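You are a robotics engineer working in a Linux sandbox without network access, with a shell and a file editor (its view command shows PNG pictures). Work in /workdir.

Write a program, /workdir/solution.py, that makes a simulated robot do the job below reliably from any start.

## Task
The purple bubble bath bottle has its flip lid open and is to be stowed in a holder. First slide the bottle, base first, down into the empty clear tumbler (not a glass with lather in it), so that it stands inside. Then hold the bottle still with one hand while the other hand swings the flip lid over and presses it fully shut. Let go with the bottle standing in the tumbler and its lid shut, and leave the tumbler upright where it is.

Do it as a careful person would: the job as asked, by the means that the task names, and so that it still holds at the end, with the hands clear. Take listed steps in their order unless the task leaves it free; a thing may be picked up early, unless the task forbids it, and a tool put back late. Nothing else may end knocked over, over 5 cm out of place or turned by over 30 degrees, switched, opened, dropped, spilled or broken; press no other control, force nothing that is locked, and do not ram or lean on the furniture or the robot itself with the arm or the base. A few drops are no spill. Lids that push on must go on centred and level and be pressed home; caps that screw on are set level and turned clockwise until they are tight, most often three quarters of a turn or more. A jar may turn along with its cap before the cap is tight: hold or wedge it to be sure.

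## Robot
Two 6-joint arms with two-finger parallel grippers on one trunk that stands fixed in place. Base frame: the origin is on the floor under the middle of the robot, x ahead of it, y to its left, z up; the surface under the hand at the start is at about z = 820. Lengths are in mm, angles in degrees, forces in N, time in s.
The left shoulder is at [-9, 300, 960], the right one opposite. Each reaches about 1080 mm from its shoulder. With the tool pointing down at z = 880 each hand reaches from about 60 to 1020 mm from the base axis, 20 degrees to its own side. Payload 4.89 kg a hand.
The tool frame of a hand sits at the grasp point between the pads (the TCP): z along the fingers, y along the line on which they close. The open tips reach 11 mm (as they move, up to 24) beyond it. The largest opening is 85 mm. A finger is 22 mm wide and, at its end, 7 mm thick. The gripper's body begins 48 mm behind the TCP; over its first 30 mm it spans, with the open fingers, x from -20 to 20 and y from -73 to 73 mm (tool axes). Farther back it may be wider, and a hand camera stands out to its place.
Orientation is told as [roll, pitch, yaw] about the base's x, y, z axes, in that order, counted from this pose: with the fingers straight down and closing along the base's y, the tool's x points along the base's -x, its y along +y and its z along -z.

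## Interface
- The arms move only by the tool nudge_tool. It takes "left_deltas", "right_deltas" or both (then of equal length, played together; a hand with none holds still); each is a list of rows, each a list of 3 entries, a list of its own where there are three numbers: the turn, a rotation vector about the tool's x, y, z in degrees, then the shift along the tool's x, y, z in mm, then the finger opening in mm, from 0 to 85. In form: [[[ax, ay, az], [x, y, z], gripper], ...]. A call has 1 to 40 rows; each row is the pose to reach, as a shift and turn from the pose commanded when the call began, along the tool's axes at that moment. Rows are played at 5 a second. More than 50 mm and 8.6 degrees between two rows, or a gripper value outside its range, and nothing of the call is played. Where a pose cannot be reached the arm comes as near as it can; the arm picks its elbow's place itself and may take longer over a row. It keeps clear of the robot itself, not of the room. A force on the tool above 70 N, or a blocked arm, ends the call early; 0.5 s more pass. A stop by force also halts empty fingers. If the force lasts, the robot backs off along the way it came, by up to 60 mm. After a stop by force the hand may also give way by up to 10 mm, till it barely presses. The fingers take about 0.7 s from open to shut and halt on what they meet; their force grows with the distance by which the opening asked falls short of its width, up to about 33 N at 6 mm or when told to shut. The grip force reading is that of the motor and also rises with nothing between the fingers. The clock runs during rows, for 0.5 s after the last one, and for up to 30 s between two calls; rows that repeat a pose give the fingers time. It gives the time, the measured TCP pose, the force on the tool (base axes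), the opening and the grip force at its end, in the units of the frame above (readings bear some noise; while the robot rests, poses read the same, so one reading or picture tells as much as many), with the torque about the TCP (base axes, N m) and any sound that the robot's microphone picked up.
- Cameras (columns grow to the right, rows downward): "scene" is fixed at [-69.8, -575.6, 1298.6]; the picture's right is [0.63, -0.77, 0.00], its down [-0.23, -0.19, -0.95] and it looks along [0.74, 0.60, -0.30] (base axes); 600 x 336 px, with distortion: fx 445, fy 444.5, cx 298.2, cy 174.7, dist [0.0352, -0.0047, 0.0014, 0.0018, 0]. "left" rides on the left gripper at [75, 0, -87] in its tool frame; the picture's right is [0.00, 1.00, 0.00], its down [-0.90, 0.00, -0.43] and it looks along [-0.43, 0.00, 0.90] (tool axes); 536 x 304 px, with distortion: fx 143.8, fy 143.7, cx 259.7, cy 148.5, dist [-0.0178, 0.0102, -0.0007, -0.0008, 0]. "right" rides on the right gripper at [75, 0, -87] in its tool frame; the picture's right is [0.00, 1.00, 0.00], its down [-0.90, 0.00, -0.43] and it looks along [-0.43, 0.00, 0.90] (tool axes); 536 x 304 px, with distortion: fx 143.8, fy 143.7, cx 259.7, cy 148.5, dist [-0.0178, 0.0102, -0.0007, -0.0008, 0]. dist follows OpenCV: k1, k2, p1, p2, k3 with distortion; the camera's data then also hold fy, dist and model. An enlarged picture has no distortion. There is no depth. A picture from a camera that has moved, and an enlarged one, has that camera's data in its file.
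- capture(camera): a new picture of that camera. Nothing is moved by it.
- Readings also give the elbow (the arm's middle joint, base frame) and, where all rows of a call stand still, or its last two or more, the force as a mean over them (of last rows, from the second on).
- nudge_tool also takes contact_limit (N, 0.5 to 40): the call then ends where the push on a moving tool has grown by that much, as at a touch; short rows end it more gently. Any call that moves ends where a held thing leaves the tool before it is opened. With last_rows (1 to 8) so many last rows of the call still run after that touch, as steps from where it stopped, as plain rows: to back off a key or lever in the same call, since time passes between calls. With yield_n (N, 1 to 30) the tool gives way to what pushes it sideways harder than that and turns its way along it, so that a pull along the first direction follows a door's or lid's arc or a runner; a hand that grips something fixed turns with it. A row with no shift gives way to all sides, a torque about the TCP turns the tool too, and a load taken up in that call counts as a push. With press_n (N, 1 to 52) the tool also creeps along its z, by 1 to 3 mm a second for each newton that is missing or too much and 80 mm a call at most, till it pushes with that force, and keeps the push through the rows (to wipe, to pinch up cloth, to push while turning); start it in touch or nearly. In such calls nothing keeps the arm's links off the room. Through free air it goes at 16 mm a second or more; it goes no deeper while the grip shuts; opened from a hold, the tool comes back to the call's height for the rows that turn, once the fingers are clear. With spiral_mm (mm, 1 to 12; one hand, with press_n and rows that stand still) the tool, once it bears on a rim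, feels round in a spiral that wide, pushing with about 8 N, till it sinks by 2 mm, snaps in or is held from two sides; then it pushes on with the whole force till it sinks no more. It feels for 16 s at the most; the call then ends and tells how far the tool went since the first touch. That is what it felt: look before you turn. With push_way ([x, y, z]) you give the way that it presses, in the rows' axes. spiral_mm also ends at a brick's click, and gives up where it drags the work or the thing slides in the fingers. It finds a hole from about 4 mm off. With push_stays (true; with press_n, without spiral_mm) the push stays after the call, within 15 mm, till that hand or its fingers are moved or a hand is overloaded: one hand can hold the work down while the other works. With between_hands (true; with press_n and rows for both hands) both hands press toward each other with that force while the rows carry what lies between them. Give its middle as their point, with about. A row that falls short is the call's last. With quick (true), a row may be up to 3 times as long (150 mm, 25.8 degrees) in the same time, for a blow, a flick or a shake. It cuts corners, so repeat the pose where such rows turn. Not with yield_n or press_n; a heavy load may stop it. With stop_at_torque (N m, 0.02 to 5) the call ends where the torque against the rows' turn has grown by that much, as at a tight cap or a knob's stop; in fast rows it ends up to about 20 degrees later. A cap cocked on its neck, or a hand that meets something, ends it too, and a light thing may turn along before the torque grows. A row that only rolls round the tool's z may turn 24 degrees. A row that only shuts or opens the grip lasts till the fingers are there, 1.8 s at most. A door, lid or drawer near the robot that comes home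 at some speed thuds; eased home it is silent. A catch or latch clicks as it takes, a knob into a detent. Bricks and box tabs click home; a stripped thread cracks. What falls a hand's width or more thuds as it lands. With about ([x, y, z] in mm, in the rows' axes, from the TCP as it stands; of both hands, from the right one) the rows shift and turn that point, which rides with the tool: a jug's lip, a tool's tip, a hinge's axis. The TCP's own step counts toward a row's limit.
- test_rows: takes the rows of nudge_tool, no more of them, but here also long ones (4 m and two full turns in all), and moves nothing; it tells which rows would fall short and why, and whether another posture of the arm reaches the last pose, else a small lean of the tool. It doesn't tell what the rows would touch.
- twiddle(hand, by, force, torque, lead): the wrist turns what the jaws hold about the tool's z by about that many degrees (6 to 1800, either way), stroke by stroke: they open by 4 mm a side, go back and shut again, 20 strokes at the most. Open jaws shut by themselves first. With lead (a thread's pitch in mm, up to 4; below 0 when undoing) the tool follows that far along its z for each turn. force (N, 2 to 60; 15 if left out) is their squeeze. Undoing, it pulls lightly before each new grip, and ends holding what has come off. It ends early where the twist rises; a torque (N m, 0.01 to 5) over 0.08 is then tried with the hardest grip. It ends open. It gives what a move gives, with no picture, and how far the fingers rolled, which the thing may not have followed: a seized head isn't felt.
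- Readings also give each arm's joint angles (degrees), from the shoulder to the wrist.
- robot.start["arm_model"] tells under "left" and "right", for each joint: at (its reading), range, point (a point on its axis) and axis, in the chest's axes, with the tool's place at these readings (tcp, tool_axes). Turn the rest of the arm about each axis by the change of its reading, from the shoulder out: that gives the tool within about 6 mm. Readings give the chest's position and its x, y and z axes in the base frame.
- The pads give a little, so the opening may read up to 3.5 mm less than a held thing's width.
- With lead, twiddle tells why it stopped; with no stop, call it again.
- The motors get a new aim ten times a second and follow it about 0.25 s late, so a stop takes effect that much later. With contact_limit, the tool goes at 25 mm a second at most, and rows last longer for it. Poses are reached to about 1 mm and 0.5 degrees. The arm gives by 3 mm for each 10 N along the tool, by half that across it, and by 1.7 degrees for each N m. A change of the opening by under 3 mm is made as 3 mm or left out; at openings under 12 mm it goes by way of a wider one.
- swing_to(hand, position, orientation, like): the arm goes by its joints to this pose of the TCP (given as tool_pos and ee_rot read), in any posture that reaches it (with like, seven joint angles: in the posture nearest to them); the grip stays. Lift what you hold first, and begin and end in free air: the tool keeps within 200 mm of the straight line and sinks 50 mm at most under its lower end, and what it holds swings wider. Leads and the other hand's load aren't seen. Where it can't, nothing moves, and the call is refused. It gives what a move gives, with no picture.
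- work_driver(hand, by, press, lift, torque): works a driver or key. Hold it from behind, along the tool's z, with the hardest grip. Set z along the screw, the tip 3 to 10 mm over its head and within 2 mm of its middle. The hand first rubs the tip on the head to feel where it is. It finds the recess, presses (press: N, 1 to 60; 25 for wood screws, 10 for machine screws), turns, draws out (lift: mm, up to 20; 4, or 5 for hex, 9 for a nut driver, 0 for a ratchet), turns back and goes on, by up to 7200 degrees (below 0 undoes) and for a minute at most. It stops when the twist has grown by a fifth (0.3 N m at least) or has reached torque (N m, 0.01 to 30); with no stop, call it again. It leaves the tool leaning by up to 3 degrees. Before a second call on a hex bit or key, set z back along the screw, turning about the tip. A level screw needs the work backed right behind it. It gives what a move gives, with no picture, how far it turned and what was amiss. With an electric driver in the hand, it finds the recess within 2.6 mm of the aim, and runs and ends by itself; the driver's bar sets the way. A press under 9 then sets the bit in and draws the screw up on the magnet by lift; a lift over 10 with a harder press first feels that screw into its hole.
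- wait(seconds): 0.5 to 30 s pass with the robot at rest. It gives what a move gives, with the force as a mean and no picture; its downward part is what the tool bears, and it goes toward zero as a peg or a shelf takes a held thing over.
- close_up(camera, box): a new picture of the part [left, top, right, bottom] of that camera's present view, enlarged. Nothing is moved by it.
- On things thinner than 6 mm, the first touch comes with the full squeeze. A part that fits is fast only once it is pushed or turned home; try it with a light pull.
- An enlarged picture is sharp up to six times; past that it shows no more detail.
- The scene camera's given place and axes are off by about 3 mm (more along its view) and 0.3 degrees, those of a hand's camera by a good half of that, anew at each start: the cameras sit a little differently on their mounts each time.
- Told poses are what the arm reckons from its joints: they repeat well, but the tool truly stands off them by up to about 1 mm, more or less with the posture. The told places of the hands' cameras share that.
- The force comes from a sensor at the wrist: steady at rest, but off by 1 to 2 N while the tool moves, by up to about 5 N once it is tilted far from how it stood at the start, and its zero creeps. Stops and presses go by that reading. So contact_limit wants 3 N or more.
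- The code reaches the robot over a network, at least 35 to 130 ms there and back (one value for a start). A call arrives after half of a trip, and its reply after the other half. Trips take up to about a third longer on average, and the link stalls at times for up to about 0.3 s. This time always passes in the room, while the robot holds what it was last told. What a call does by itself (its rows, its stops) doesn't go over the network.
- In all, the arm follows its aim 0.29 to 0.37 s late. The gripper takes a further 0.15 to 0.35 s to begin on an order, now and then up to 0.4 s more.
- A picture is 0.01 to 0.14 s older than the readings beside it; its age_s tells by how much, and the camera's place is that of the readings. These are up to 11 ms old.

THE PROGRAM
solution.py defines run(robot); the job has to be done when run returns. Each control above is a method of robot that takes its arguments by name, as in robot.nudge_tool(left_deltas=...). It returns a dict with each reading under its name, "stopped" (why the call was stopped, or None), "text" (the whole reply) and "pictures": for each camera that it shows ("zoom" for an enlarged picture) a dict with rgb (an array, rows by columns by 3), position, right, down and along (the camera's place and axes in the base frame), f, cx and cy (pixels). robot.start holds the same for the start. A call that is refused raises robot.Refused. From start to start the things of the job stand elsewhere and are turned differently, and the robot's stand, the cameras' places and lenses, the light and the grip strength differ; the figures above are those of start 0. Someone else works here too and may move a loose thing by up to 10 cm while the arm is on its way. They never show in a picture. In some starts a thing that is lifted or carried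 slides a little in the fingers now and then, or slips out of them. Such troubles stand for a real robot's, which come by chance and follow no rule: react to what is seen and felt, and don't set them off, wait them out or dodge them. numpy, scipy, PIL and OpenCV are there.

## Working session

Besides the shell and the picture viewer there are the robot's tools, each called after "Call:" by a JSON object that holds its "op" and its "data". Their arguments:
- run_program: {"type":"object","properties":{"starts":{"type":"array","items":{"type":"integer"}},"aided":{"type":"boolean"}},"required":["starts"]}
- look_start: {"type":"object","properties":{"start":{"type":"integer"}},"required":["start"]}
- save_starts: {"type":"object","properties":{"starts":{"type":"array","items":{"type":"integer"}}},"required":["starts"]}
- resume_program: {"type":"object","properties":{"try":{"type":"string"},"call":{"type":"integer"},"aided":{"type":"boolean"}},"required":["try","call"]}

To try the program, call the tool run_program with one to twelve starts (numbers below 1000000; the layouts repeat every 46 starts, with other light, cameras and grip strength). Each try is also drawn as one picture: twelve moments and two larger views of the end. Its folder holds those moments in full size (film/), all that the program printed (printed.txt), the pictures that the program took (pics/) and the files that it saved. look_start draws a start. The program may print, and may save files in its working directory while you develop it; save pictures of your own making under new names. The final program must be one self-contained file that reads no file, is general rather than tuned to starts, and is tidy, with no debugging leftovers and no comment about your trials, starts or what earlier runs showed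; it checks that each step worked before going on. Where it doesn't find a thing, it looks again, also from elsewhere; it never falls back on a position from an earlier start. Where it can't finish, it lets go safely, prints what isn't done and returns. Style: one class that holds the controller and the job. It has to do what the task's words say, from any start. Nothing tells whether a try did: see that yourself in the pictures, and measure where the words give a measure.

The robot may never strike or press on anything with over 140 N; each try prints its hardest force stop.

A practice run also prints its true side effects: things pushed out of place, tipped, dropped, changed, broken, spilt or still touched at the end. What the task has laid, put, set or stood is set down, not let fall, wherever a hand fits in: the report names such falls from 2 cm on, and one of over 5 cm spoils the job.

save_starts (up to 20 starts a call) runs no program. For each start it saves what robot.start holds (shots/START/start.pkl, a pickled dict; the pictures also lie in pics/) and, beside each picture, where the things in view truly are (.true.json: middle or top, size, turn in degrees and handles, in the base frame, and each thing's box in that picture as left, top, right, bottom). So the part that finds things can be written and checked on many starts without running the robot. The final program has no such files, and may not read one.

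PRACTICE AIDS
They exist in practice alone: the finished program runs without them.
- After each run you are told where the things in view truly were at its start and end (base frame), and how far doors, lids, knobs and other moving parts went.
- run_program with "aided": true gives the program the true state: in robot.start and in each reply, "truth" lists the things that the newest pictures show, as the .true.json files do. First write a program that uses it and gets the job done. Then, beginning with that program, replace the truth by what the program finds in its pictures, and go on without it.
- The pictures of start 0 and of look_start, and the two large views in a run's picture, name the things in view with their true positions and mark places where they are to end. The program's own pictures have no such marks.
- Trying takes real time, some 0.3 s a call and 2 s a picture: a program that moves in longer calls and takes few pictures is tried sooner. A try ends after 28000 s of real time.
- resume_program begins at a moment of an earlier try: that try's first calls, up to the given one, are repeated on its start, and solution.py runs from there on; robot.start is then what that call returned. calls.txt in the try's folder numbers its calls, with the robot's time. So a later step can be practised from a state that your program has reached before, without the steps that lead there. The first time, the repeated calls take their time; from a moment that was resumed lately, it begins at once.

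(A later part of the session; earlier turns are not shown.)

View /workdir/runs/042_start182/film.png

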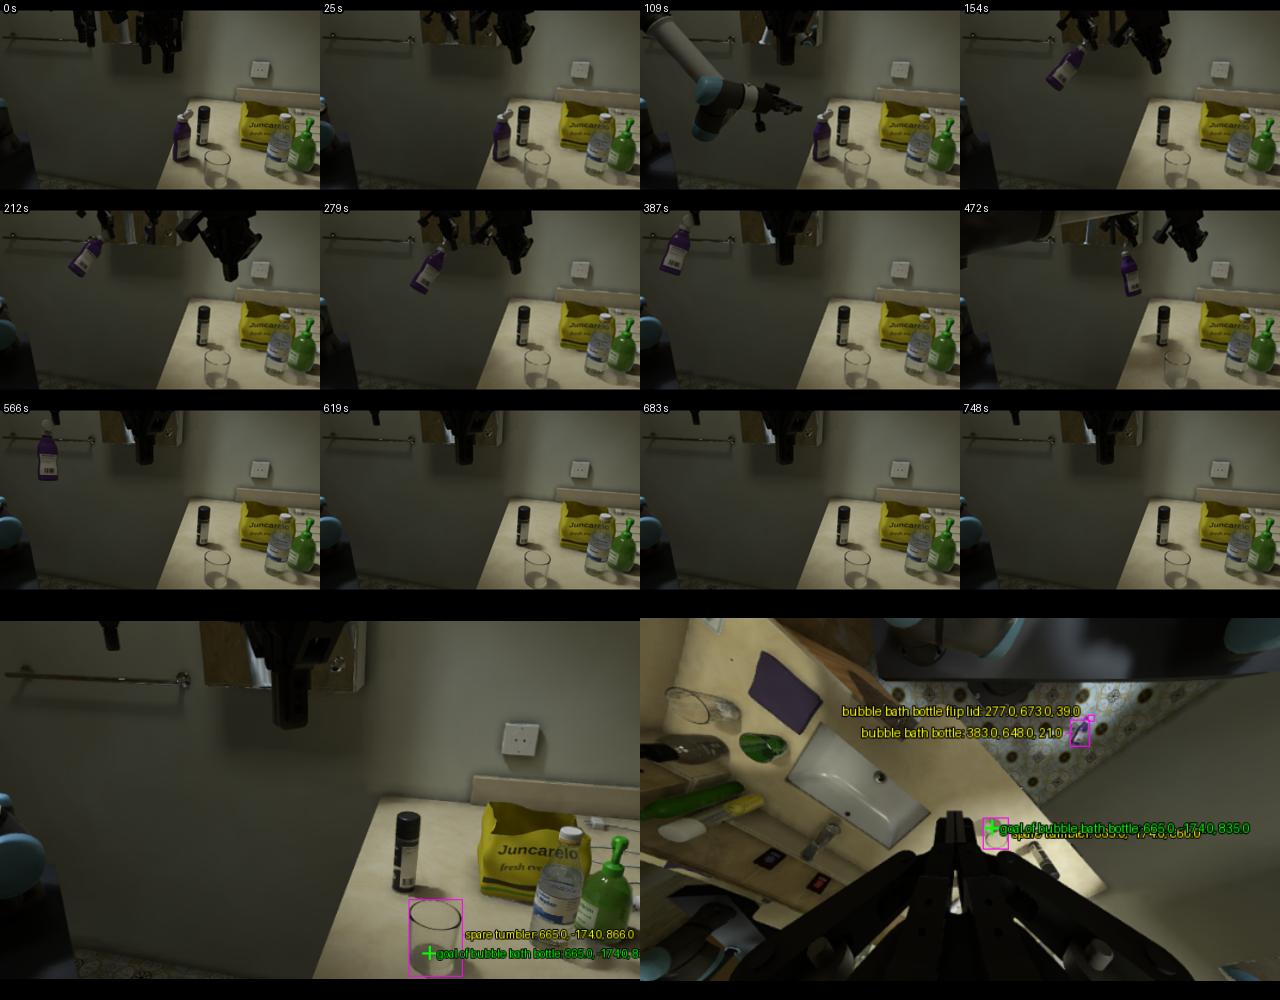

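```bash
cd /workdir; sed -n 1,480p solution.py
```

```text
"""Stand the bubble bath bottle in the clear tumbler, then shut its flip lid with the other hand.

Lengths are in mm and angles in degrees; poses are 4 x 4 matrices in the base frame.
The bottle's own frame has its origin in the middle of its base, x along its broad faces,
y toward the hinge and z up its axis. Solids are arrays of balls, one row (x, y, z, radius) each.
A step that goes wrong raises RuntimeError; the hands are then cleared and the job is taken up anew.
"""
from itertools import product
from operator import itemgetter

import cv2
import numpy as np
from numpy.linalg import inv, norm
from scipy import ndimage
from scipy.spatial import cKDTree
from scipy.spatial.distance import cdist
from scipy.spatial.transform import Rotation

UP = np.array([0.0, 0.0, 1.0])
COUNTER = 820.0

# Robot
SIDE = {"left": 1, "right": -1}
OTHER = {"left": "right", "right": "left"}
CAMERAS = ("left", "right", "scene")
ARM_BASE = np.array([60.0, 420.0, 960.0])
UPPER_ARM, FOREARM, WRIST_ASIDE, WRIST, TOOL = 425.0, 392.0, 134.0, 100.0, 242.0
JOINT_LOW = np.array([-160, -88, 18, -58, 18, -165])
JOINT_HIGH = np.array([160, 105, 156, 265, 162, 165])
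LENS_IN_TOOL = np.array([75.0, 0.0, -87.0])
MAST, MAST_RADIUS = np.array([-110.0, 0.0]), 70.0
OPEN, SHUT = 85.0, 0.0
# Places to look from and to wait at: x, distance to the hand's own side, z, dip of the fingers
SURVEY = ((360, 320, 1250, 90), (420, 190, 1250, 90), (520, 320, 1250, 85), (550, 180, 1250, 76),
          (620, 310, 1240, 68), (700, 150, 1230, 64), (720, 260, 1230, 60))
PARK = (330, 340, 1310, 90)
# Heights to rise to at the start of a way and to come down from at its end
TRAVEL_LEVELS = ((1080, 1080), (1140, 1140), (1200, 1200), (1270, 1270), (1140, 1020), (1020, 1140),
                 (1080, 0), (0, 1080))
# Walls are not looked for, so the arms keep behind a fence, which gives way only where the work lies far out:
# the bearings of its sides, their least distance from the robot, and their least distance beyond the work
FENCE_BEARINGS = np.radians((-90, -45, 0, 45, 90))
FENCE, FENCE_BEYOND = np.array([565, 870, 820, 870, 565]), np.array([225, 60, 100, 60, 225])

# Bottle: height, half width and half thickness; labels: from and to which angle and height
PROFILE = np.array([(0, 29.5, 17.5), (3, 32.7, 19.9), (8, 33.5, 20.9), (30, 33.7, 21.1), (45, 33.1, 20.6),
                    (65, 30.5, 18.7), (85, 32.6, 20.1), (105, 33.3, 20.3), (118, 32.9, 19.8),
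                    (125, 31.6, 18.9), (135, 26.7, 16.5), (145, 21.9, 16.9), (155, 18.2, 17.5), (160, 17.3, 17)])
LABELS = ((-152.4, -27.6, 15.9, 105.3), (36.4, 143.6, 20.1, 94.6))
CAP_RADIUS, CAP_FOOT, CAP_TOP = 19.3, 160.0, 175.3
HINGE = np.array([0.0, 19.5, 177.0])
LID_UNDER, LID_TOP, LID_AJAR, LID_STOP = -1.4, 8.1, 110.0, 150.0
NOTHING, PURPLE, LABEL, CAP, LID = range(5)
GRIP_HEIGHT, SLID_HEIGHTS, LIFT = 105.0, (127.0, 148.0, 169.0), 110.0
# Grips in the bottle's frame: height, bearing, dip and roll
CARRYING_GRIPS = tuple(product((GRIP_HEIGHT,), range(0, 360, 90), (35, 22, 46, 10), (0,)))
DRAGGING_GRIPS = tuple(product((25, GRIP_HEIGHT), range(0, 360, 90), (-46, -33, -18, 0, 18, 35), (0, 180)))

# Tumbler
RIM_HEIGHT, RIM_RADIUS = COUNTER + 91.5, 38.3
SEATED, HOVER = COUNTER + 38.0, 108.5

PLAIN_EDGE, PURPLE_EDGE, DARK_LINE = range(3)
MATCHED = 0.25
COST, REGRIP_COST = itemgetter(0), 6.0
ATTEMPTS = 12


def unit(vectors):
    return vectors / norm(vectors, axis=-1, keepdims=True)


def rigid(shift=(0, 0, 0), turn=(0, 0, 0)):
    """The pose with this shift and this rotation vector."""
    pose = np.eye(4)
    pose[:3, :3] = Rotation.from_rotvec(np.radians(turn)).as_matrix()
    pose[:3, 3] = shift
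    return pose


def turn_of(pose):
    return Rotation.from_matrix(pose[:3, :3]).as_rotvec(degrees=True)


def heading(vector):
    return np.degrees(np.arctan2(vector[1], vector[0]))


def wrapped(angle):
    return (angle + 180) % 360 - 180


def placed(pose, points):
    """Points or balls, carried from the pose's frame into its parent's."""
    points = np.array(points, float)
    points[..., :3] = points[..., :3] @ pose[:3, :3].T + pose[:3, 3]
    return points


def balls(points, radius):
    points = np.reshape(points, (-1, 3))
    return np.c_[points, np.full(len(points), radius)]


def ring(radius, height, count):
    angles = np.linspace(0, 2 * np.pi, count)
    return np.c_[radius * np.cos(angles), radius * np.sin(angles), np.full(count, height)]


def distance(some, others):
    return (cdist(some[:, :3], others[:, :3]) - some[:, 3:] - others[:, 3]).min()


def pointing(place, bearing, dip, roll=0):
    """Tool pose whose fingers point along a bearing and dip below the level, camera underneath."""
    return rigid(place, bearing * UP) @ rigid(turn=(0, 90 + dip, 0)) @ rigid(turn=roll * UP)


class BottleStower:
    def __init__(self, robot):
        self.robot = robot
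        self.state = robot.start
        self.clicked = self.pressed = False
        self.opening = dict.fromkeys(SIDE, OPEN)
        self.hand_solids = {}
        self.build_bottle()
        self.lenses = {camera: self.picture(camera) for camera in CAMERAS}
        self.lens_poses = {hand: self.where(hand) for hand in SIDE}
        self.fence = np.max([FENCE, *(self.sprawl(self.swept(hand, [self.where(hand)])) + 10 for hand in SIDE)], 0)
        self.waiting = {hand: self.swept(hand, [self.station(hand, PARK)]) + (0, 0, 0, 10) for hand in SIDE}
        self.clutter = None
        self.allowance = 0
        self.bottle = None
        self.lid_angle = LID_AJAR
        self.rim = None
        self.holder = None
        self.grip = None
        self.tried = []
        self.first_place = self.picked_at = None
        self.way_out = None

    # ------------------------------------------------------------------ shapes

    @staticmethod
    def section(height):
        """Half width, half thickness and squareness of the bottle's oval section."""
        return (np.interp(height, PROFILE[:, 0], PROFILE[:, 1]), np.interp(height, PROFILE[:, 0], PROFILE[:, 2]),
                np.interp(height, (125, 155), (2.53, 2)))

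    def skin(self, angle, height):
        angle, height = np.broadcast_arrays(np.radians(angle), height)
        wide, thick, power = self.section(height)
        scale = (abs(np.cos(angle)) ** power + abs(np.sin(angle)) ** power) ** (-1 / power)
        return np.stack([wide * np.cos(angle) * scale, thick * np.sin(angle) * scale, height], -1)

    @staticmethod
    def lid_frame(angle):
        """The lid's middle and axes in the bottle's frame."""
        return rigid(HINGE, (-angle, 0, 0)) @ rigid((0, -HINGE[1], 0))

    def build_bottle(self):
        """The bottle as a grid of parts, as a surface with normals, and as the curves drawn on it."""
        x, y, z = np.ogrid[-40:41, -25:26, -1:178]
        wide, thick, power = self.section(z)
        body = (abs(x / wide) ** power + abs(y / thick) ** power < 1) & (z >= 0) & (z < CAP_FOOT)
        around = np.degrees(np.arctan2(y / thick, x / wide))
        self.parts = (body * PURPLE).astype(np.uint8)
        self.parts[(np.hypot(x, y) < CAP_RADIUS) & (z >= CAP_FOOT) & (z <= CAP_TOP)] = CAP
        self.curves = [(self.skin(np.arange(0, 361, 10), 1), PURPLE),
                       (ring(CAP_RADIUS, CAP_FOOT, 25), CAP), (ring(CAP_RADIUS, CAP_TOP, 25), CAP)]
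        for first, last, low, high in LABELS:
            self.parts[body & (around > first) & (around < last) & (z > low) & (z < high)] = LABEL
            self.curves += [(self.skin(angle, np.linspace(low + 3, high - 3, 14)), LABEL) for angle in (first, last)]
            self.curves += [(self.skin(np.linspace(first + 5, last - 5, 10), level), LABEL) for level in (low, high)]
        angle, height = np.meshgrid(np.arange(0, 361, 3), np.arange(6, 158, 4))
        self.surface = self.skin(angle, height)
        self.normals = unit(np.cross(self.skin(angle + 1, height) - self.skin(angle - 1, height),
                                     self.skin(angle, height + 2) - self.skin(angle, height - 2)))

    def bottle_solid(self, pose):
        lid = np.vstack([ring(CAP_RADIUS - 3, 3.5, 12), [(0, 0, 3.5), (0, -20, 3.5)]])
        return placed(pose, np.vstack([balls(self.surface[::3, ::10], 1), balls(ring(CAP_RADIUS - 8, 168, 7), 8),
                                       placed(self.lid_frame(self.lid_angle), balls(lid, 5))]))

    def tumbler_solid(self):
        walls = [ring(RIM_RADIUS - 5, -depth, 19) for depth in range(5, 90, 16)]
        return balls(np.vstack(walls) + self.rim[:3], 6)

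    def hand_solid(self, opening):
        """The gripper and its camera in the tool frame, as boxes filled with balls."""
        opening = round(opening)
        if opening not in self.hand_solids:
            half, span = opening / 2, 62 + 13 * opening / OPEN
            tip = 11 + 13 * np.sqrt(max(0.0, 1 - (opening / OPEN) ** 2))
            boxes = [((-20, -span, -94), (20, span, -48)), ((-38, -38, -240), (38, 38, -85)),
                     ((-55, -18, -114), (-31, 18, -78)), ((35, -14, -115), (99, 14, -78))]
            for side in (1, -1):
                boxes += [((-11, side * half, tip - 37), (11, side * (half + 13), tip)),
                          ((-17, side * half, tip - 72), (17, side * (half + span + 20) / 2, tip - 37))]
            filled = []
            for corners in boxes:
                low, high = np.min(corners, 0), np.max(corners, 0)
                radius = (high - low).min() / 2
                counts = np.ceil((high - low - 2 * radius) / (1.4 * radius) - 0.01).astype(int) + 1
                filled.append(balls(list(product(*map(np.linspace, low + radius, high - radius, counts))), radius))
            self.hand_solids[opening] = np.vstack(filled)
        return self.hand_solids[opening]

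    def arm_solid(self, hand, pose, opening, strict=True):
        """The whole arm, elbow up, with its tool at this pose; if strict, None where it is out of reach."""
        side, fingers, base = SIDE[hand], pose[:3, 2], self.base(hand)
        wrist = pose[:3, 3] - TOOL * fingers
        offset = wrist - base
        swing = np.arctan2(offset[1], offset[0]) + side * np.arcsin(min(1, WRIST_ASIDE / norm(offset[:2])))
        ahead = np.array([np.cos(swing), np.sin(swing), 0])
        inward = side * np.array([ahead[1], -ahead[0], 0])
        link = unit(side * np.cross(inward, fingers))
        out, up = (offset - WRIST * link) @ ahead, (offset - WRIST * link)[2]
        bend = np.arccos(np.clip((out ** 2 + up ** 2 - UPPER_ARM ** 2 - FOREARM ** 2)
                                 / (2 * UPPER_ARM * FOREARM), -1, 1))
        lean = np.arctan2(out, up) - np.arctan2(FOREARM * np.sin(bend), UPPER_ARM + FOREARM * np.cos(bend))
        joints = np.degrees([swing, lean, bend, lean + bend + np.pi / 2 - np.arctan2(link @ ahead, link[2]),
                             np.arccos(np.clip(fingers @ inward, -1, 1)),
                             np.arctan2(link @ pose[:3, 1], -link @ pose[:3, 0])])
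        joints[3] = wrapped(joints[3] - 103) + 103
        if strict and (norm(offset[:2]) < 180 or (joints < JOINT_LOW).any() or (joints > JOINT_HIGH).any()):
            return None
        elbow = base + UPPER_ARM * (ahead * np.sin(lean) + UP * np.cos(lean))
        knee = wrist - WRIST * link
        return np.vstack([placed(pose, self.hand_solid(opening)),
                          balls([base, *np.linspace(base, elbow, 7) + WRIST_ASIDE * inward], 62),
                          balls(np.linspace(elbow, knee - WRIST_ASIDE * inward, 8), 50),
                          balls([elbow + 180 * inward, elbow + WRIST_ASIDE / 2 * inward], 62),
                          balls([knee - WRIST_ASIDE / 2 * inward, knee, (knee + wrist) / 2, wrist], 52)])

    def arm_now(self, hand):
        """The arm as it stands, with what it carries."""
        arm = self.arm_solid(hand, self.where(hand), min(self.gap(hand), OPEN), strict=False)
        return np.vstack([arm, self.bottle_solid(self.bottle)]) if hand == self.holder else arm

    def swept(self, hand, poses):
        """All that the arm takes up at these poses."""
        return np.vstack([self.arm_solid(hand, pose, OPEN, strict=False) for pose in poses])

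    @staticmethod
    def sprawl(solid):
        """How far a solid stands out toward each side of the fence."""
        return (solid[:, :2] @ (np.cos(FENCE_BEARINGS), np.sin(FENCE_BEARINGS)) + solid[:, 3:]).max(0)

    @staticmethod
    def base(hand):
        return ARM_BASE * (1, SIDE[hand], 1)

    # ------------------------------------------------------------------ moving

    def where(self, hand):
        pose = rigid(self.state[hand + "_tool_pos"])
        angles = Rotation.from_euler("xyz", self.state[hand + "_ee_rot"], degrees=True)
        pose[:3, :3] = angles.as_matrix() @ np.diag([-1, 1, -1])
        return pose

    def gap(self, hand):
        return self.state[hand + "_finger_gap"]

    def nudge(self, hand, steps, **options):
        """Play poses given in the tool's present frame; returns why the call stopped early, if it did."""
        rows = [[turn_of(step).tolist(), step[:3, 3].tolist(), self.opening[hand]] for step in steps]
        self.state = self.robot.nudge_tool(**{hand + "_deltas": rows}, **options)
        self.clicked |= any(line.startswith("heard") and "click" in line for line in self.state["text"].split("\n"))
        if self.holder and self.gap(self.holder) < 25:
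            self.holder = self.bottle = None
            raise RuntimeError("the bottle has slipped out of the hand")
        if hand == self.holder:
            self.bottle = self.where(hand) @ inv(self.grip)
        return self.state["stopped"]

    def play(self, hand, poses, **options):
        """Go through these poses. True if a touch that was felt for, or a sliding load, ended that early."""
        for first in range(0, len(poses), 22):
            chunk = list(poses[first:first + 22])
            origin = inv(self.where(hand))
            stopped = self.nudge(hand, [origin @ pose for pose in chunk + chunk[-1:]], **options)
            if stopped and hand == self.holder and "left the tool" in stopped:
                self.nudge(hand, [np.eye(4)] * 5)
                return True
            if stopped and "contact_limit" in options:
                return True
            if stopped:
                raise RuntimeError(f"the {hand} arm was stopped: {stopped}")
            if norm(self.where(hand)[:3, 3] - chunk[-1][:3, 3]) > 20:
                raise RuntimeError(f"the {hand} arm fell short of its aim")
        return False

    def fingers(self, hand, opening):
        if self.opening[hand] != opening:
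            self.opening[hand] = opening
            stopped = self.nudge(hand, [np.eye(4)] * 5)
            if stopped and "force" in stopped:
                raise RuntimeError(f"the {hand} fingers were stopped: {stopped}")

    @staticmethod
    def line(start, goal, step):
        shift, turn = goal[:3, 3] - start[:3, 3], turn_of(inv(start) @ goal)
        count = int(max(norm(shift) / step, norm(turn) * 5 / step)) + 1
        return [rigid(share * shift) @ start @ rigid(turn=share * turn) for share in np.arange(1, count + 1) / count]

    def slide(self, hand, goal, step=20, **options):
        """Go straight to the goal; the other hand makes way first if it is idle and too near."""
        other, poses = OTHER[hand], self.line(self.where(hand), goal, step)
        if other != self.holder and distance(self.swept(hand, poses), self.arm_now(other)) < 15:
            self.park(other)
        return self.play(hand, poses, **options)

    def arc(self, hand, start, goal, step):
        """Poses on a way that swings about the arm's base, which keeps an upright load upright.

        A level turn goes the long way round where the joints do not allow the short one.
        """
        base = self.base(hand)
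        wrists = [pose @ rigid(-TOOL * UP) for pose in (start, goal)]
        swings = [heading(wrist[:3, 3] - base) for wrist in wrists]
        first, last = [inv(rigid(base, swing * UP)) @ wrist for swing, wrist in zip(swings, wrists)]
        shift, turn = last[:3, 3] - first[:3, 3], turn_of(inv(first) @ last)
        level = abs(first[2, :3] @ turn) > max(30, 0.96 * norm(turn))
        ways = [[rigid(base, np.interp(share, (0, 1), swings) * UP) @ rigid(share * shift) @ first
                 @ rigid(turn=share * way_round) @ rigid(TOOL * UP) for share in np.linspace(0, 1, 9)]
                for way_round in ([turn, turn - 360 * unit(turn)] if level else [turn])]
        dense = min(ways, key=lambda way: sum(self.arm_solid(hand, pose, SHUT) is None for pose in way))
        return [pose for a, b in zip(dense, dense[1:]) for pose in self.line(a, b, step)]

    def room(self, hand, poses, opening, things, load=None):
        """The least distance from the arm and its load to the robot, the room and these things."""
        least, split = np.inf, len(self.hand_solid(opening))
        for pose in poses:
            arm = self.arm_solid(hand, pose, opening)
            if arm is None:
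                return -np.inf
            least = min(least, 4 * (distance(arm[:split], arm[split:split + 16]) - 28))
            if load is not None:
                arm = np.vstack([arm, placed(pose, load)])
            least = min(least, 4 * ((arm[:, 2] - arm[:, 3]).min() - COUNTER),
                        (self.fence - self.sprawl(arm)).min() + 10,
                        (norm(arm[:, :2] - MAST, axis=1) - arm[:, 3]).min() - MAST_RADIUS)
            if len(things):
                least = min(least, distance(arm, np.vstack(things)))
            if self.clutter is not None:
                apart = self.clutter.query(arm[:, :3], distance_upper_bound=130)[0] - arm[:, 3]
                least = min(least, apart.min() + self.allowance)
        return least

    def obstacles(self, hand):
        """The other arm, the tumbler and the bottle, unless that is held."""
        things = [self.arm_now(OTHER[hand]) + (0, 0, 0, 10)] + ([] if self.rim is None else [self.tumbler_solid()])
        return things if self.bottle is None or self.holder else things + [self.bottle_solid(self.bottle)]

    def route(self, hand, goal, shunned=()):
        """A free way to the goal, over the top unless it is a short one; None if there is none."""
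        start, carrying = self.where(hand), hand == self.holder
        load = self.bottle_solid(inv(self.grip)) if carrying else None
        things = [*self.obstacles(hand), *shunned]
        opening, step = min(self.gap(hand), OPEN), 22 if carrying else 34
        first, last = [self.room(hand, [pose], opening, things, load) for pose in (start, goal)]
        if last < -10:
            return None
        stops = [[start, *(rigid(max(0, level - pose[2, 3]) * UP) @ pose
                           for pose, level in zip((start, goal), levels)), goal] for levels in TRAVEL_LEVELS]
        if not carrying:
            stops += [way[:2] + [self.station(hand, SURVEY[0])] + way[2:] for way in stops]
        stops.insert(0 if len(self.line(start, goal, 30)) < 6 else len(stops), [start, goal])
        best, widest = None, -np.inf
        for way in stops:
            legs = [(a, b) for a, b in zip(way, way[1:]) if not np.allclose(a, b)]
            poses = [pose for a, b in legs for pose in self.arc(hand, a, b, step)] or [goal]
            rooms = np.array([self.room(hand, [pose], opening, things, load) for pose in poses])
            gained = 3 * np.arange(len(poses)) - 3
            wanted = np.minimum(35, np.minimum(max(first, -60) + gained, last + gained[::-1]))
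            spare = (rooms - wanted)[-max(1, len(poses) - 1):]
            if spare.min() >= 0:
                return poses
            if spare.min() > widest and ((spare >= 0) | (rooms[-len(spare):] > min(first - 3, last - 3, 4))).all():
                best, widest = poses, spare.min()
        return best

    def travel(self, hand, goal):
        poses = self.route(hand, goal)
        if poses is None:
            raise RuntimeError(f"the {hand} arm has no free way")
        return self.play(hand, self.thinned(poses, 30 if hand == self.holder else 45))

    def rise(self, hand, height):
        self.slide(hand, rigid(height * UP) @ self.where(hand), 14)

    @staticmethod
    def thinned(poses, step):
        """The same way in as few rows as this step allows."""
        kept = poses[:1]
        for pose, following in zip(poses[1:], poses[2:]):
            change = inv(kept[-1]) @ following
            if norm(change[:3, 3]) > step or norm(turn_of(change)) > step / 6:
                kept.append(pose)
        return kept + poses[-1:]

    @staticmethod
    def station(hand, spot):
        return pointing((spot[0], SIDE[hand] * spot[1], spot[2]), 0, spot[3])

    def park(self, hand):
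        """Take a hand straight up from among the things, then to its waiting place."""
        pose, goal = self.where(hand), self.station(hand, PARK)
        if pose[2, 3] < 1100:
            rise = self.line(pose, rigid((1130 - pose[2, 3]) * UP) @ pose, 25)
            if self.room(hand, rise, min(self.gap(hand), OPEN), self.obstacles(hand)) > 15:
                self.play(hand, rise)
        if norm(pose[:3, 3] - goal[:3, 3]) > 20:
            self.travel(hand, goal)

    # ------------------------------------------------------------------ pictures

    def prepared(self, view, camera):
        """A picture with its log colours and purpleness, and the arms that may block its sight."""
        rgb = cv2.GaussianBlur(view["rgb"].astype(np.float32), (0, 0), 0.6 if "dist" in view else 1.0)
        red, green, blue = rgb.transpose(2, 0, 1)
        purple = np.clip((np.minimum(1.4 * red, blue) - green) / (np.maximum(blue, green) + 10) / 0.3, 0, 1)
        arms = np.vstack([self.arm_solid(hand, self.where(hand), min(self.gap(hand), OPEN), strict=False)
                          for hand in SIDE])
        view = {key: np.asarray(value) for key, value in view.items()}
        arms = arms[norm(arms[:, :3] - view["position"], axis=1) > arms[:, 3] + 28]
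        return dict(view, camera=camera, arms=arms, tone=np.dstack([np.log(rgb + 12), purple]))

    def picture(self, camera):
        return self.prepared(self.robot.capture(camera=camera)["pictures"][camera], camera)

    def close_ups(self, solid, cameras=CAMERAS):
        """Enlarged pictures of this solid from those cameras that have it in sight."""
        views = []
        for camera in cameras:
            lens = dict(self.lenses[camera])
            if camera in SIDE:
                change = self.where(camera) @ inv(self.lens_poses[camera])
                lens.update({axis: change[:3, :3] @ lens[axis] for axis in ("right", "down", "along")},
                            position=placed(change, lens["position"]))
            size = np.array(lens["rgb"].shape[1::-1])
            pixels = self.project(lens, solid[:, :3])
            pixels = pixels[((pixels > 0) & (pixels < size)).all(1)]
            if len(pixels) < len(solid) / 4:
                continue
            half = np.maximum(0.6 * np.ptp(pixels, axis=0) + 6, 28)
            middle = (pixels.min(0) + pixels.max(0)) / 2
            box = np.r_[np.maximum(middle - half, 0), np.minimum(middle + half, size)].astype(int).tolist()
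            views.append(self.prepared(self.robot.close_up(camera=camera, box=box)["pictures"]["zoom"], camera))
        return views

    @staticmethod
    def project(view, points):
        offset = points - view["position"]
        depth = np.maximum(offset @ view["along"], 1e-3)
        x, y = offset @ view["right"] / depth, offset @ view["down"] / depth
        if "dist" in view:
            k1, k2, p1, p2 = view["dist"][:4]
            x, y = np.clip(x, -4, 4), np.clip(y, -4, 4)
            r2 = np.minimum(x * x + y * y, 5)
            gain = 1 + k1 * r2 + k2 * r2 * r2
            x, y = (x * gain + 2 * p1 * x * y + p2 * (r2 + 2 * x * x),
                    y * gain + 2 * p2 * x * y + p1 * (r2 + 2 * y * y))
        pixels = np.stack([view["cx"] + view["f"] * x, view["cy"] + view.get("fy", view["f"]) * y], -1)
        return np.clip(pixels, -999, 1999).astype(np.float32)

    @staticmethod
    def rays(view, pixels):
        matrix = np.array([[view["f"], 0, view["cx"]], [0, view["fy"], view["cy"]], [0, 0, 1]])
        flat = cv2.undistortPoints(pixels.reshape(-1, 1, 2).astype(float), matrix, view["dist"]).reshape(pixels.shape)
        return flat[..., :1] * view["right"] + flat[..., 1:] * view["down"] + view["along"]

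    def sample(self, view, points, outside=np.nan):
        return cv2.remap(view["tone"], self.project(view, points), None, cv2.INTER_LINEAR,
                         borderMode=cv2.BORDER_CONSTANT, borderValue=(outside,) * 4)

    @staticmethod
    def unblocked(eye, points, solid):
        """Which points the eye sees past this solid."""
```

```bash
cd /workdir; sed -n 480,900p solution.py
```

```text
        """Which points the eye sees past this solid."""
        sight, centres = unit(points - eye), solid[:, :3] - eye
        along = np.clip(sight @ centres.T, 0, norm(points - eye, axis=1)[:, None])
        return ((centres ** 2).sum(1) - 2 * along * (sight @ centres.T) + along ** 2 > solid[:, 3] ** 2).all(1)

    def clearest(self, views, solid, count):
        """The views that show the most of this solid."""
        def worth(view):
            pixels = self.project(view, solid[:, :3])
            shown = ((pixels > 0) & (pixels < view["rgb"].shape[1::-1])).all(1)
            shown &= self.unblocked(view["position"], solid[:, :3], view["arms"])
            return shown.mean() ** 2 * view["f"] / norm(solid[:, :3].mean(0) - view["position"])
        return sorted(views, key=worth)[-count:]

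    # ------------------------------------------------------------------ fitting shapes to pictures

    def part_seen(self, eye, points, lid_angle, beyond=150):
        """The part of the bottle that the eye meets first on its way through each point (bottle's frame)."""
        march = points[:, None] + unit(points - eye)[:, None] * np.arange(-180, beyond, 1.5)[:, None]
        cell = np.clip(np.rint(march + (40, 25, 1)).astype(int), 0, np.array(self.parts.shape) - 1)
        part = self.parts[cell[..., 0], cell[..., 1], cell[..., 2]]
        x, y, z = placed(inv(self.lid_frame(lid_angle)), march).transpose(2, 0, 1)
        part[(x * x + y * y < CAP_RADIUS ** 2) & (z > LID_UNDER) & (z < LID_TOP)] = LID
        return part[np.arange(len(part)), (part > NOTHING).argmax(1)]

    def bottle_edges(self, eye, bottle, lid_angle, lid_only=False):
        """Points on the edges that the bottle shows to this eye, the way across each, and its kind."""
        eye = placed(inv(bottle), eye)
        curves = [(placed(self.lid_frame(lid_angle), ring(CAP_RADIUS, level, 25)), LID)
                  for level in (LID_UNDER, LID_TOP)] + ([] if lid_only else self.curves)
        points = np.vstack([(curve[1:] + curve[:-1]) / 2 for curve, _ in curves])
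        across = np.cross(np.vstack([np.diff(curve, axis=0) for curve, _ in curves]), points - eye)
        owner = np.concatenate([np.full(len(curve) - 1, part) for curve, part in curves])
        if not lid_only:
            slope = (self.normals * (self.surface - eye)).sum(-1)
            horizon = np.nonzero(slope[:, 1:] * slope[:, :-1] < 0)
            points, across = np.vstack([points, self.surface[horizon]]), np.vstack([across, self.normals[horizon]])
            owner = np.r_[owner, np.full(len(horizon[0]), PURPLE)]
        sight = unit(points - eye)
        across = unit(across - sight * (across * sight).sum(1, keepdims=True))
        before, after = (self.part_seen(eye, points + side * across, lid_angle) for side in (-1.5, 1.5))
        low, high = np.minimum(before, after), np.maximum(before, after)
        facing = (unit(points * (1, 2.6, 0)) * sight).sum(1) < -0.15
        keep = (low != high) & np.select([owner == PURPLE, owner == LABEL],
                                         [low == NOTHING, (low == PURPLE) & (high == LABEL) & facing], high == owner)
        across[after == PURPLE] *= -1
        kind = np.where((before == PURPLE) | (after == PURPLE), PURPLE_EDGE, PLAIN_EDGE)
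        return placed(bottle, points[keep]), across[keep] @ bottle[:3, :3].T, kind[keep]

    def rim_edges(self, eye, rim, bottle):
        outward = ring(1, 0, 61)[1:]
        points = rim[:3] + rim[3] * outward
        across = unit(np.cross(np.cross(UP, outward), points - eye))
        keep = np.ones(len(points), bool)
        if bottle is not None:
            local = inv(bottle)
            keep = self.part_seen(placed(local, eye), placed(local, points), self.lid_angle) == NOTHING
        return points[keep], across[keep], np.full(keep.sum(), DARK_LINE)

    def edge_evidence(self, view, points, across, kind, offsets):
        """How clearly the picture shows an edge of the right kind at each offset from each point."""
        profile = self.sample(view, points[:, None] + across[:, None] * offsets[:, None])
        seen = np.isfinite(profile).all((1, 2)) & self.unblocked(view["position"], points, view["arms"])
        profile, reach = np.nan_to_num(profile), offsets[-1] - 5
        pixel = norm(points.mean(0) - view["position"]) / view["f"]
        width = max(0.5, reach / 12, 0.7 * pixel) / (offsets[1] - offsets[0])
        step = ndimage.gaussian_filter1d(profile, width, axis=1, order=1, mode="nearest") * width * 2.5
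        grey = profile[..., :3].mean(-1)
        dip = np.subtract(*(ndimage.gaussian_filter1d(grey, width * k, axis=1, mode="nearest") for k in (3, 1)))
        purple = ndimage.uniform_filter1d(profile[..., 3], 10, axis=1, mode="nearest")
        inner, outer = np.roll(purple, 7, 1), np.roll(purple, -7, 1)
        strength = np.choose(kind[:, None], [
            np.sqrt((step[..., :3] ** 2).mean(-1)) * (1 - np.maximum(inner, outer)) / 0.12,
            (step[..., 1] - 0.4 * step[..., 3]) * (0.4 + 0.6 * inner) * (1 - outer) / 0.2,
            (dip - 0.3 * abs(step[..., 1])) / 0.03])
        peak = (strength >= np.roll(strength, 1, 1)) & (strength > np.maximum(np.roll(strength, -1, 1), 0))
        return (peak & seen[:, None] & (abs(offsets) <= reach)) * strength ** 2 / (1 + strength ** 2), seen

    def align(self, views, bottle=None, play=(1,) * 6, rim=None, rim_play=(20, 20, 0.5, 0.2), reaches=(14, 8, 5, 3)):
        """Fit the bottle's pose and the tumbler's rim (x, y, z, radius) to the edges in these views.

        play tells how far each may be off, in mm and degrees. Each camera may be a little off too.
        Returns both, the share of their edges that was found, and the views with their cameras put right.
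        """
        target = rim[:3] if bottle is None else bottle[:3, 3]
        slack = [(2 + 0.003 * norm(view["position"] - target)) * (1 if view["camera"] in SIDE else 2) for view in views]
        stiffness = np.r_[play[:3], np.radians(play[3:]), rim_play, np.repeat(slack, 3)] ** -2.0
        total = np.zeros(len(stiffness))
        fit = {"bottle": bottle, "rim": rim, "views": views, "bottle_match": 0.0, "rim_match": 0.0}
        for reach in reaches:
            offsets, rows = np.arange(-reach - 5, reach + 5.01, 0.4), []
            middle = None if bottle is None else placed(fit["bottle"], (0, 0, GRIP_HEIGHT))
            for index, view in enumerate(fit["views"]):
                edges = [] if bottle is None else [self.bottle_edges(view["position"], fit["bottle"], self.lid_angle)]
                edges += [] if rim is None else [self.rim_edges(view["position"], fit["rim"], fit["bottle"])]
                points, across, kind = map(np.concatenate, zip(*edges))
                if not len(points):
                    continue
                slopes, on_rim = np.zeros((len(points), len(total))), kind == DARK_LINE
                if bottle is not None:
                    slopes[~on_rim, :6] = np.c_[across, np.cross(points - middle, across)][~on_rim]
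                if rim is not None:
                    slopes[on_rim, 6:10] = np.c_[across, (across * unit(points - fit["rim"][:3])).sum(1)][on_rim]
                slopes[:, 10 + 3 * index:13 + 3 * index] = -across
                rows.append((slopes, kind, *self.edge_evidence(view, points, across, kind, offsets)))
            if not rows:
                break
            slopes, kind, evidence, seen = map(np.concatenate, zip(*rows))
            trust = np.where(kind == PLAIN_EDGE, 0.2 if reach > 6 else 0.6, 1)[:, None] * evidence ** 2
            change = np.zeros(len(total))
            for blur in reach * np.geomspace(0.6, 0.22, 10):
                near = trust * np.exp(-0.5 * ((offsets - (slopes @ change)[:, None]) / blur) ** 2)
                mass = near.sum(1) + 1e-9
                weight = mass / (mass + 0.3) / (blur ** 2 + 1) / 2
                change = np.linalg.solve(slopes.T @ (slopes * weight[:, None]) + np.diag(stiffness),
                                         slopes.T @ (weight * (near @ offsets) / mass) - stiffness * total)
            total += change
            if bottle is not None:
                fit["bottle"] = rigid(middle + change[:3], np.degrees(change[3:6])) @ rigid(-middle) @ fit["bottle"]
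            if rim is not None:
                fit["rim"] = rim + total[6:10]
            fit["views"] = [dict(view, position=view["position"] + shift)
                            for view, shift in zip(views, total[10:].reshape(-1, 3))]
            found = (evidence * (abs(offsets - (slopes @ change)[:, None]) < 1.3)).max(1)
            for name, own in (("bottle_match", kind != DARK_LINE), ("rim_match", kind == DARK_LINE)):
                fit[name] = found[own].sum() / (seen[own].sum() + 20)
        return fit

    def best_fit(self, views, guesses, play, **options):
        """Try each guess at the bottle's pose roughly, then finish the one that matches best."""
        if len(guesses) > 1:
            fits = [self.align(views, guess, play, reaches=(20, 11, 6)) for guess in guesses]
            guesses = [max(fits, key=lambda fit: fit["bottle_match"])["bottle"]]
        return self.align(views, guesses[0], play, **options)

    def measure_lid(self, fit):
        """The lid's angle at which its outline matches the pictures best."""
        angles, offsets, scores = np.arange(0, LID_STOP + 1, 5), np.arange(-7, 7.01, 0.4), []
        for angle in angles:
            found, count = 0.0, 10
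            for view in fit["views"]:
                edges = self.bottle_edges(view["position"], fit["bottle"], angle, lid_only=True)
                if len(edges[0]):
                    evidence, seen = self.edge_evidence(view, *edges, offsets)
                    found += (evidence * np.exp(-0.5 * (offsets / 1.3) ** 2)).max(1).sum()
                    count += seen.sum()
            scores.append(found / count)
        return angles[np.argmax(scores)]

    # ------------------------------------------------------------------ finding things

    @staticmethod
    def level_grid(height, step):
        x, y = np.meshgrid(np.arange(150, 1200, step), np.arange(-800, 900, step))
        return np.stack([x, y, np.full(x.shape, height)], -1).astype(float)

    @staticmethod
    def peaks(grid, maps, count, near=None):
        """The places where the best third of these maps agrees most."""
        score = np.sort(maps, 0)[-max(2, len(maps) // 3):].mean(0)
        if near is not None:
            score[norm(grid[..., :2] - near[:2], axis=-1) > 160] = -1
        places = []
        for _ in range(count):
            places.append(grid[np.unravel_index(score.argmax(), score.shape)])
            score[norm(grid - places[-1], axis=-1) < 50] = -1
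        return places

    def rim_places(self, views, count, near=None):
        """Places where a thin dark ring of the tumbler's size lies at the height of its rim."""
        step, maps = 3, []
        grid = self.level_grid(RIM_HEIGHT, step)

        def shifted(image, way):
            matrix = np.float32([[1, 0, way[0] / step], [0, 1, way[1] / step]])
            return cv2.warpAffine(image, matrix, image.shape[::-1], borderMode=cv2.BORDER_REPLICATE)

        for view in views:
            grey, votes = self.sample(view, grid)[..., :3].mean(-1), 0
            for way in ring(1, 0, 25)[:12]:
                dark = np.minimum(shifted(grey, 7 * way), shifted(grey, -7 * way)) - grey
                dark = np.nan_to_num(np.clip(dark / 0.08, 0, 1))
                votes = votes + shifted(dark, RIM_RADIUS * way) + shifted(dark, -RIM_RADIUS * way)
            maps.append(cv2.dilate(votes, np.ones((3, 3))))
        return self.peaks(grid, maps, count, near)

    def purple_places(self, views, height, count):
        """Places where a purple patch as large as the bottle's shoulder lies at this height."""
        grid = self.level_grid(height, 5)
        patches = [self.sample(view, grid, 0)[..., 3] for view in views]
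        maps = [cv2.GaussianBlur(patch, (0, 0), 3.2) - cv2.GaussianBlur(patch, (0, 0), 9) for patch in patches]
        return self.peaks(grid, maps, count)

    def has_lather(self, views, rim):
        """Lather is whiter than the counter around the glass, which an empty glass lets show through."""
        inside = np.stack([ring(radius, -72, 24) for radius in (4, 10, 16)]) + rim[:3]
        around = np.stack([ring(radius, -91, 24) for radius in (50, 58, 66)]) + rim[:3]
        tones = [[self.sample(view, points, 0) for points in (inside, around)] for view in views]
        tints = np.median([[tone[..., 2] - tone[..., 0] for tone in pair] for pair in tones], axis=(2, 3))
        return np.median(tints[:, 0] - tints[:, 1]) > 0.12

    def find_tumbler(self, views):
        """Of the rings in sight, take the clearest one that tops an empty glass of the tumbler's size."""
        fits = []
        for place in self.rim_places(views, 3, near=self.rim):
            glass = balls(np.vstack([ring(RIM_RADIUS, -depth, 12) for depth in (0, 85)]) + place, 0)
            shown = self.clearest(views, glass, 7)
            rim = self.align(shown, rim=np.r_[place, RIM_RADIUS], rim_play=(20, 20, 15, 4))["rim"]
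            if abs(rim[2] - RIM_HEIGHT) < 15 and abs(rim[3] - RIM_RADIUS) < 3:
                if self.rim is not None or not self.has_lather(shown, rim):
                    fits.append(self.align(shown, rim=np.r_[rim[:2], RIM_HEIGHT, RIM_RADIUS], reaches=(6, 4)))
        best = max(fits, key=lambda fit: fit["rim_match"], default=None)
        if best is None or best["rim_match"] < MATCHED * (1.2 if self.rim is None else 0.8):
            raise RuntimeError("the tumbler is not in sight")
        self.rim = best["rim"]

    def bottle_guesses(self, views):
        """Sets of poses that the bottle may have: standing, in the tumbler, or lying on a broad face."""
        for place in self.purple_places(views, COUNTER + 132, 2):
            if norm(place[:2] - self.rim[:2]) > 50:
                yield [rigid((*place[:2], COUNTER), yaw * UP) for yaw in range(0, 360, 45)], (25, 25, 1, 0.3, 0.3, 30)
        yield [rigid((*self.rim[:2], SEATED), yaw * UP) @ rigid(turn=(lean, 0, 0))
               for yaw in range(0, 360, 45) for lean in (-12, 0, 12)], (4, 4, 10, 4, 4, 30)
        for place in self.purple_places(views, COUNTER + 30, 3):
            lying = [rigid((*place[:2], COUNTER + 21), yaw * UP) @ rigid(turn=(face, 0, 0)) @ rigid(-128 * UP)
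                     for yaw in range(0, 360, 30) for face in (90, -90)]
            yield lying, (25, 25, 5, 4, 4, 25)

    def find_bottle(self, views):
        fits = []
        for guesses, play in self.bottle_guesses(views):
            shown = self.clearest(views, np.vstack([self.bottle_solid(guess)[::8] for guess in guesses]), 5)
            fits.append(self.best_fit(shown, guesses, play))
            if fits[-1]["bottle_match"] > 1.5 * MATCHED:
                break
        best = max(fits, key=lambda fit: fit["bottle_match"])
        if best["bottle_match"] < MATCHED:
            raise RuntimeError("the bottle is not in sight")
        self.bottle = best["bottle"]
        if self.first_place is None:
            self.first_place = self.bottle[:2, 3]

    def depth_points(self, view, others):
        """Points above the counter, found by trying level after level for each pixel of this view."""
        levels = np.r_[0, np.arange(COUNTER - 24, COUNTER + 290, 8)]
        own = view["tone"][:int(0.62 * len(view["tone"])), :, :3]
        size = own.shape[1::-1]
        pixels = np.stack(np.meshgrid(*map(np.arange, size)), -1)
        rays = self.rays(view, pixels[::4, ::4])
        rays /= np.minimum(rays[..., 2:], -0.05)

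        def mean(image):
            return cv2.blur(image, (7, 7))

        def summed(image):
            return cv2.transform(image, np.ones((1, 3), np.float32))

        own_mean = mean(own)
        own_spread = summed(mean(own * own) - own_mean ** 2)
        colours, scores = [np.ascontiguousarray(other["tone"][..., :3]) for other in others], []
        for level in levels:
            points, alike = view["position"] + rays * (level - view["position"][2]), []
            for other, colour in zip(others, colours):
                lookup = cv2.warpAffine(self.project(other, points), np.float32([[4, 0, 0], [0, 4, 0]]), size,
                                        borderMode=cv2.BORDER_REPLICATE)
                seen = cv2.remap(colour, lookup, None, cv2.INTER_LINEAR, borderMode=cv2.BORDER_REPLICATE)
                seen_mean = mean(seen)
                spread = summed(mean(seen * seen) - seen_mean ** 2 + 0.05 * (seen_mean - own_mean) ** 2)
                alike.append(2 * summed(mean(own * seen) - own_mean * seen_mean) / (own_spread + spread + 0.002))
            scores.append(np.sort(alike, 0)[-3:].mean(0))
        scores = np.array(scores)
        best, height = scores.max(0), levels[scores.argmax(0)]
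        rival = np.where(abs(levels[:, None, None] - height) > 35, scores, -1).max(0)
        sure = (best > 0.65) & (best > rival + 0.12) & (height > COUNTER + 25) & (height < levels[-1])
        if not sure.any():
            return np.zeros((0, 3))
        rays = self.rays(view, pixels[sure])
        return view["position"] + rays * ((height[sure] - view["position"][2]) / rays[:, 2])[:, None]

    def map_clutter(self, views):
        """Add to the map of all else on the counter: columns under the points that three views agree on."""
        views, clouds = [view for view in views if view["camera"] in SIDE], []
        either_way = [self.bottle_solid(self.bottle @ rigid(turn=turn * UP)) for turn in (0, 180)]
        bottle = cKDTree(np.vstack(either_way)[:, :3])
        for view in views:
            apart = [norm(other["position"] - view["position"]) for other in views]
            unlike = [gap + 400 * norm(other["along"] - view["along"]) + 1e4 * (gap < 50)
                      for gap, other in zip(apart, views)]
            points = self.depth_points(view, [views[index] for index in np.argsort(unlike)[:5]])
            smear = points[:, None] + unit(points - view["position"])[:, None] * np.arange(-30, 61, 10)[:, None]
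            clouds.append(points[bottle.query(smear, distance_upper_bound=30)[0].min(1) > 24])
        points = np.vstack(clouds)
        votes = sum(cKDTree(cloud).query(points, distance_upper_bound=10)[0] < 10 for cloud in clouds if len(cloud))
        cells, counts = np.unique(np.rint(points[votes >= 3] / 8), axis=0, return_counts=True)
        tops = np.vstack([cells[counts >= 4] * 8] + ([] if self.clutter is None else [self.clutter.data]))
        tops = tops[norm(tops[:, :2] - self.rim[:2], axis=1) > np.where(tops[:, 2] > RIM_HEIGHT + 25, 50, 60)]
        tops = tops[cKDTree(self.bottle_solid(self.bottle)[:, :2]).query(tops[:, :2])[0] > 14]
        columns = np.unique(np.vstack([tops - depth * UP for depth in range(0, 290, 8)]), axis=0)
        self.clutter = cKDTree(columns[columns[:, 2] > COUNTER])

    def survey(self, attempt):
        """Look over the counter from many places, from somewhat different ones at each attempt."""
        views = [self.picture(camera) for camera in CAMERAS]
        hands = sorted(SIDE, key=lambda hand: abs(self.where(hand)[1, 3]))
        for hand in hands:
            self.fingers(hand, SHUT)
        for spot in SURVEY:
            for hand in hands:
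                self.travel(hand, self.station(hand, np.add(spot, (0, 0, -25 * (attempt % 2), -5 * (attempt % 3)))))
                views.append(self.picture(hand))
        for hand in hands:
            self.park(hand)
        views.append(self.picture("scene"))
        self.find_tumbler(views)
        self.find_bottle(views)
        self.map_clutter(views)
        work = np.vstack([self.tumbler_solid(), self.bottle_solid(self.bottle)])
        self.fence = np.maximum(self.fence, self.sprawl(work) + FENCE_BEYOND)

    def watch(self, hand, target, coming=()):
        """Put a free hand where its camera sees the target from another side than the other hand's does."""
        self.fingers(hand, SHUT)
        poses = [self.where(OTHER[hand]), *coming]
        busy = self.swept(OTHER[hand], poses)
        things = [busy, self.tumbler_solid()]
        things += [self.bottle_solid(rigid(rise * UP) @ self.bottle) for rise in (-LIFT, 0, LIFT)]
        taken = heading(target - placed(poses[-1], LENS_IN_TOOL))
        straight, options = heading(target - self.base(hand)), []
        marks = target + np.outer((-80, 0, 80), UP)
        for veer, dip, away in product(range(-45, 46, 15), (25, 38, 52), (270, 340, 430, 540)):
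            pose = pointing((0, 0, 0), straight + veer, dip + 4)
            eye = target - away * pointing((0, 0, 0), straight + veer, dip)[:3, 2]
            pose[:3, 3] = eye - pose[:3, :3] @ LENS_IN_TOOL
            room = self.room(hand, [pose], SHUT, things)
            if room > 30:
                sights = eye + (marks - eye)[:, None] * np.linspace(0.1, 0.85, 25)[:, None]
                clear = (self.clutter.query(sights)[0].min(1) > 6) & self.unblocked(eye, marks, busy)
                square = abs(np.sin(np.radians(straight + veer - taken)))
                options.append((4 * (1 - square) + 4 * (1 - clear.mean()) + away / 200 + dip / 30 + abs(veer) / 50
                                + max(0, 70 - room) / 25, len(options), pose))
        for _, _, pose in sorted(options)[:8]:
            if self.route(hand, pose, [np.vstack(things) + (0, 0, 0, 10)]) and self.route(hand, pose):
                self.travel(hand, pose)
                return
        self.park(hand)

    # ------------------------------------------------------------------ planning

    @staticmethod
    def tightness(room):
        """What it costs to have only so much room."""
        return np.inf if room < 0 else (max(0, 35 - room) / 12) ** 2

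    def awkwardness(self, hand, pose):
        """What it costs to point the fingers aside from where the arm reaches."""
        reach = unit((pose[:3, 3] - self.base(hand))[:2])
        return 3 * (norm(pose[:2, 2]) - pose[:2, 2] @ reach)

    def distrust(self, hand, grip):
        """What it costs to come from a side that has been tried several times already."""
        tries = sum(hand == taker and way @ grip[:3, 2] > 0.8 for taker, way in self.tried)
        return 5 * max(0, tries - 2)

    def in_tumbler(self, bottle):
        return norm(bottle[:2, 3] - self.rim[:2]) < 20 and bottle[2, 3] < RIM_HEIGHT - 25

    def lid_path(self, bottle, tool):
        """Poses at which shut fingers, turned like this tool, just touch the lid on its way over."""
        hand = placed(tool, self.hand_solid(SHUT) - (0, 0, 18, 0))
        backs, path = np.arange(40.0, 3, -1), []
        for angle in np.r_[np.arange(min(self.lid_angle + 22, LID_STOP + 4), 22, -11), 16]:
            lid, away = bottle @ self.lid_frame(angle), (bottle @ self.lid_frame(min(angle, LID_AJAR)))[:3, 2]
            tips = placed(lid, (0, -8, LID_TOP)) + backs[:, None] * away
            x, y, z = placed(inv(lid), tips[:, None] + hand[:, :3]).transpose(2, 0, 1)
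            apart = np.hypot(np.maximum(np.hypot(x, y + 1) - CAP_RADIUS - 1, 0), z - np.clip(z, LID_UNDER, LID_TOP))
            touching = (apart < hand[:, 3]).any(1)
            if touching[0]:
                return None
            tip = tips[touching.argmax()] + (9 if angle > LID_STOP else 1) * away
            path.append(rigid(tip - 18 * tool[:3, 2]) @ tool)
        return path

    def plan_closing(self, holder, bottle, grip):
        """The cheapest way for the other hand to swing the lid of the bottle so held: its cost and its poses."""
        hand, best = OTHER[holder], (np.inf, None)
        if grip[2, 3] > GRIP_HEIGHT + 25:
            return best
        holding_arm = self.arm_solid(holder, bottle @ grip, self.width(grip), strict=False) - (0, 0, 0, 4)
        straight = heading(bottle[:3, 3] - self.base(hand))
        options = sorted(((90 - dip) / 30 + abs(veer) / 50 + abs(roll) / 90, dip, veer, roll)
                         for dip, veer, roll in product((90, 72, 55, 40, 28), (0, -25, 25, -50, 50), (0, -90, 90)))
        for cost, dip, veer, roll in options:
            if cost >= best[0]:
                break
            tool = pointing((0, 0, 0), straight + veer, dip, roll)
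            if self.arm_solid(hand, rigid(placed(bottle, HINGE + 100 * UP)) @ tool, SHUT) is None:
                continue
            path = self.lid_path(bottle, tool)
            if path is None:
                continue
            path.insert(0, rigid(70 * UP) @ path[0])
            if self.room(hand, self.line(*path[:2], 20), SHUT, [self.bottle_solid(bottle)]) < 3:
                continue
            checked = path[:1] + path[1::3] + [rigid(shift * UP) @ path[-1] for shift in (-12, 60)]
            cost += self.tightness(self.room(hand, checked, SHUT, [holding_arm]) - 8)
            best = min(best, (cost, path), key=COST)
        return best

    def plan_opening(self, holder, bottle, grip):
        """The cheapest way for the other hand to pinch a shut lid by its sides and lift it open: cost and poses."""
        holding_arm = self.arm_solid(holder, bottle @ grip, self.width(grip), strict=False) - (0, 0, 0, 4)
        best, middle = (np.inf, None), (LID_UNDER + LID_TOP) / 2 * UP
        for dip, bearing, roll in product((90, 75, 60, 48), (90, 270), (0, 180)):
            pinch = pointing((0, 0, 0), bearing, dip, roll) @ rigid(-19.5 * UP)
            path = [bottle @ rigid(placed(self.lid_frame(angle), middle)) @ pinch for angle in range(0, 101, 10)]
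            path = [rigid(60 * UP) @ path[0], *path, rigid(70 * UP) @ path[-1]]
            room = self.room(OTHER[holder], path[:2] + path[-2:], 62, [holding_arm])
            best = min(best, (self.tightness(room - 8) + (90 - dip) / 20, path), key=COST)
        return best

    def width(self, grip):
```

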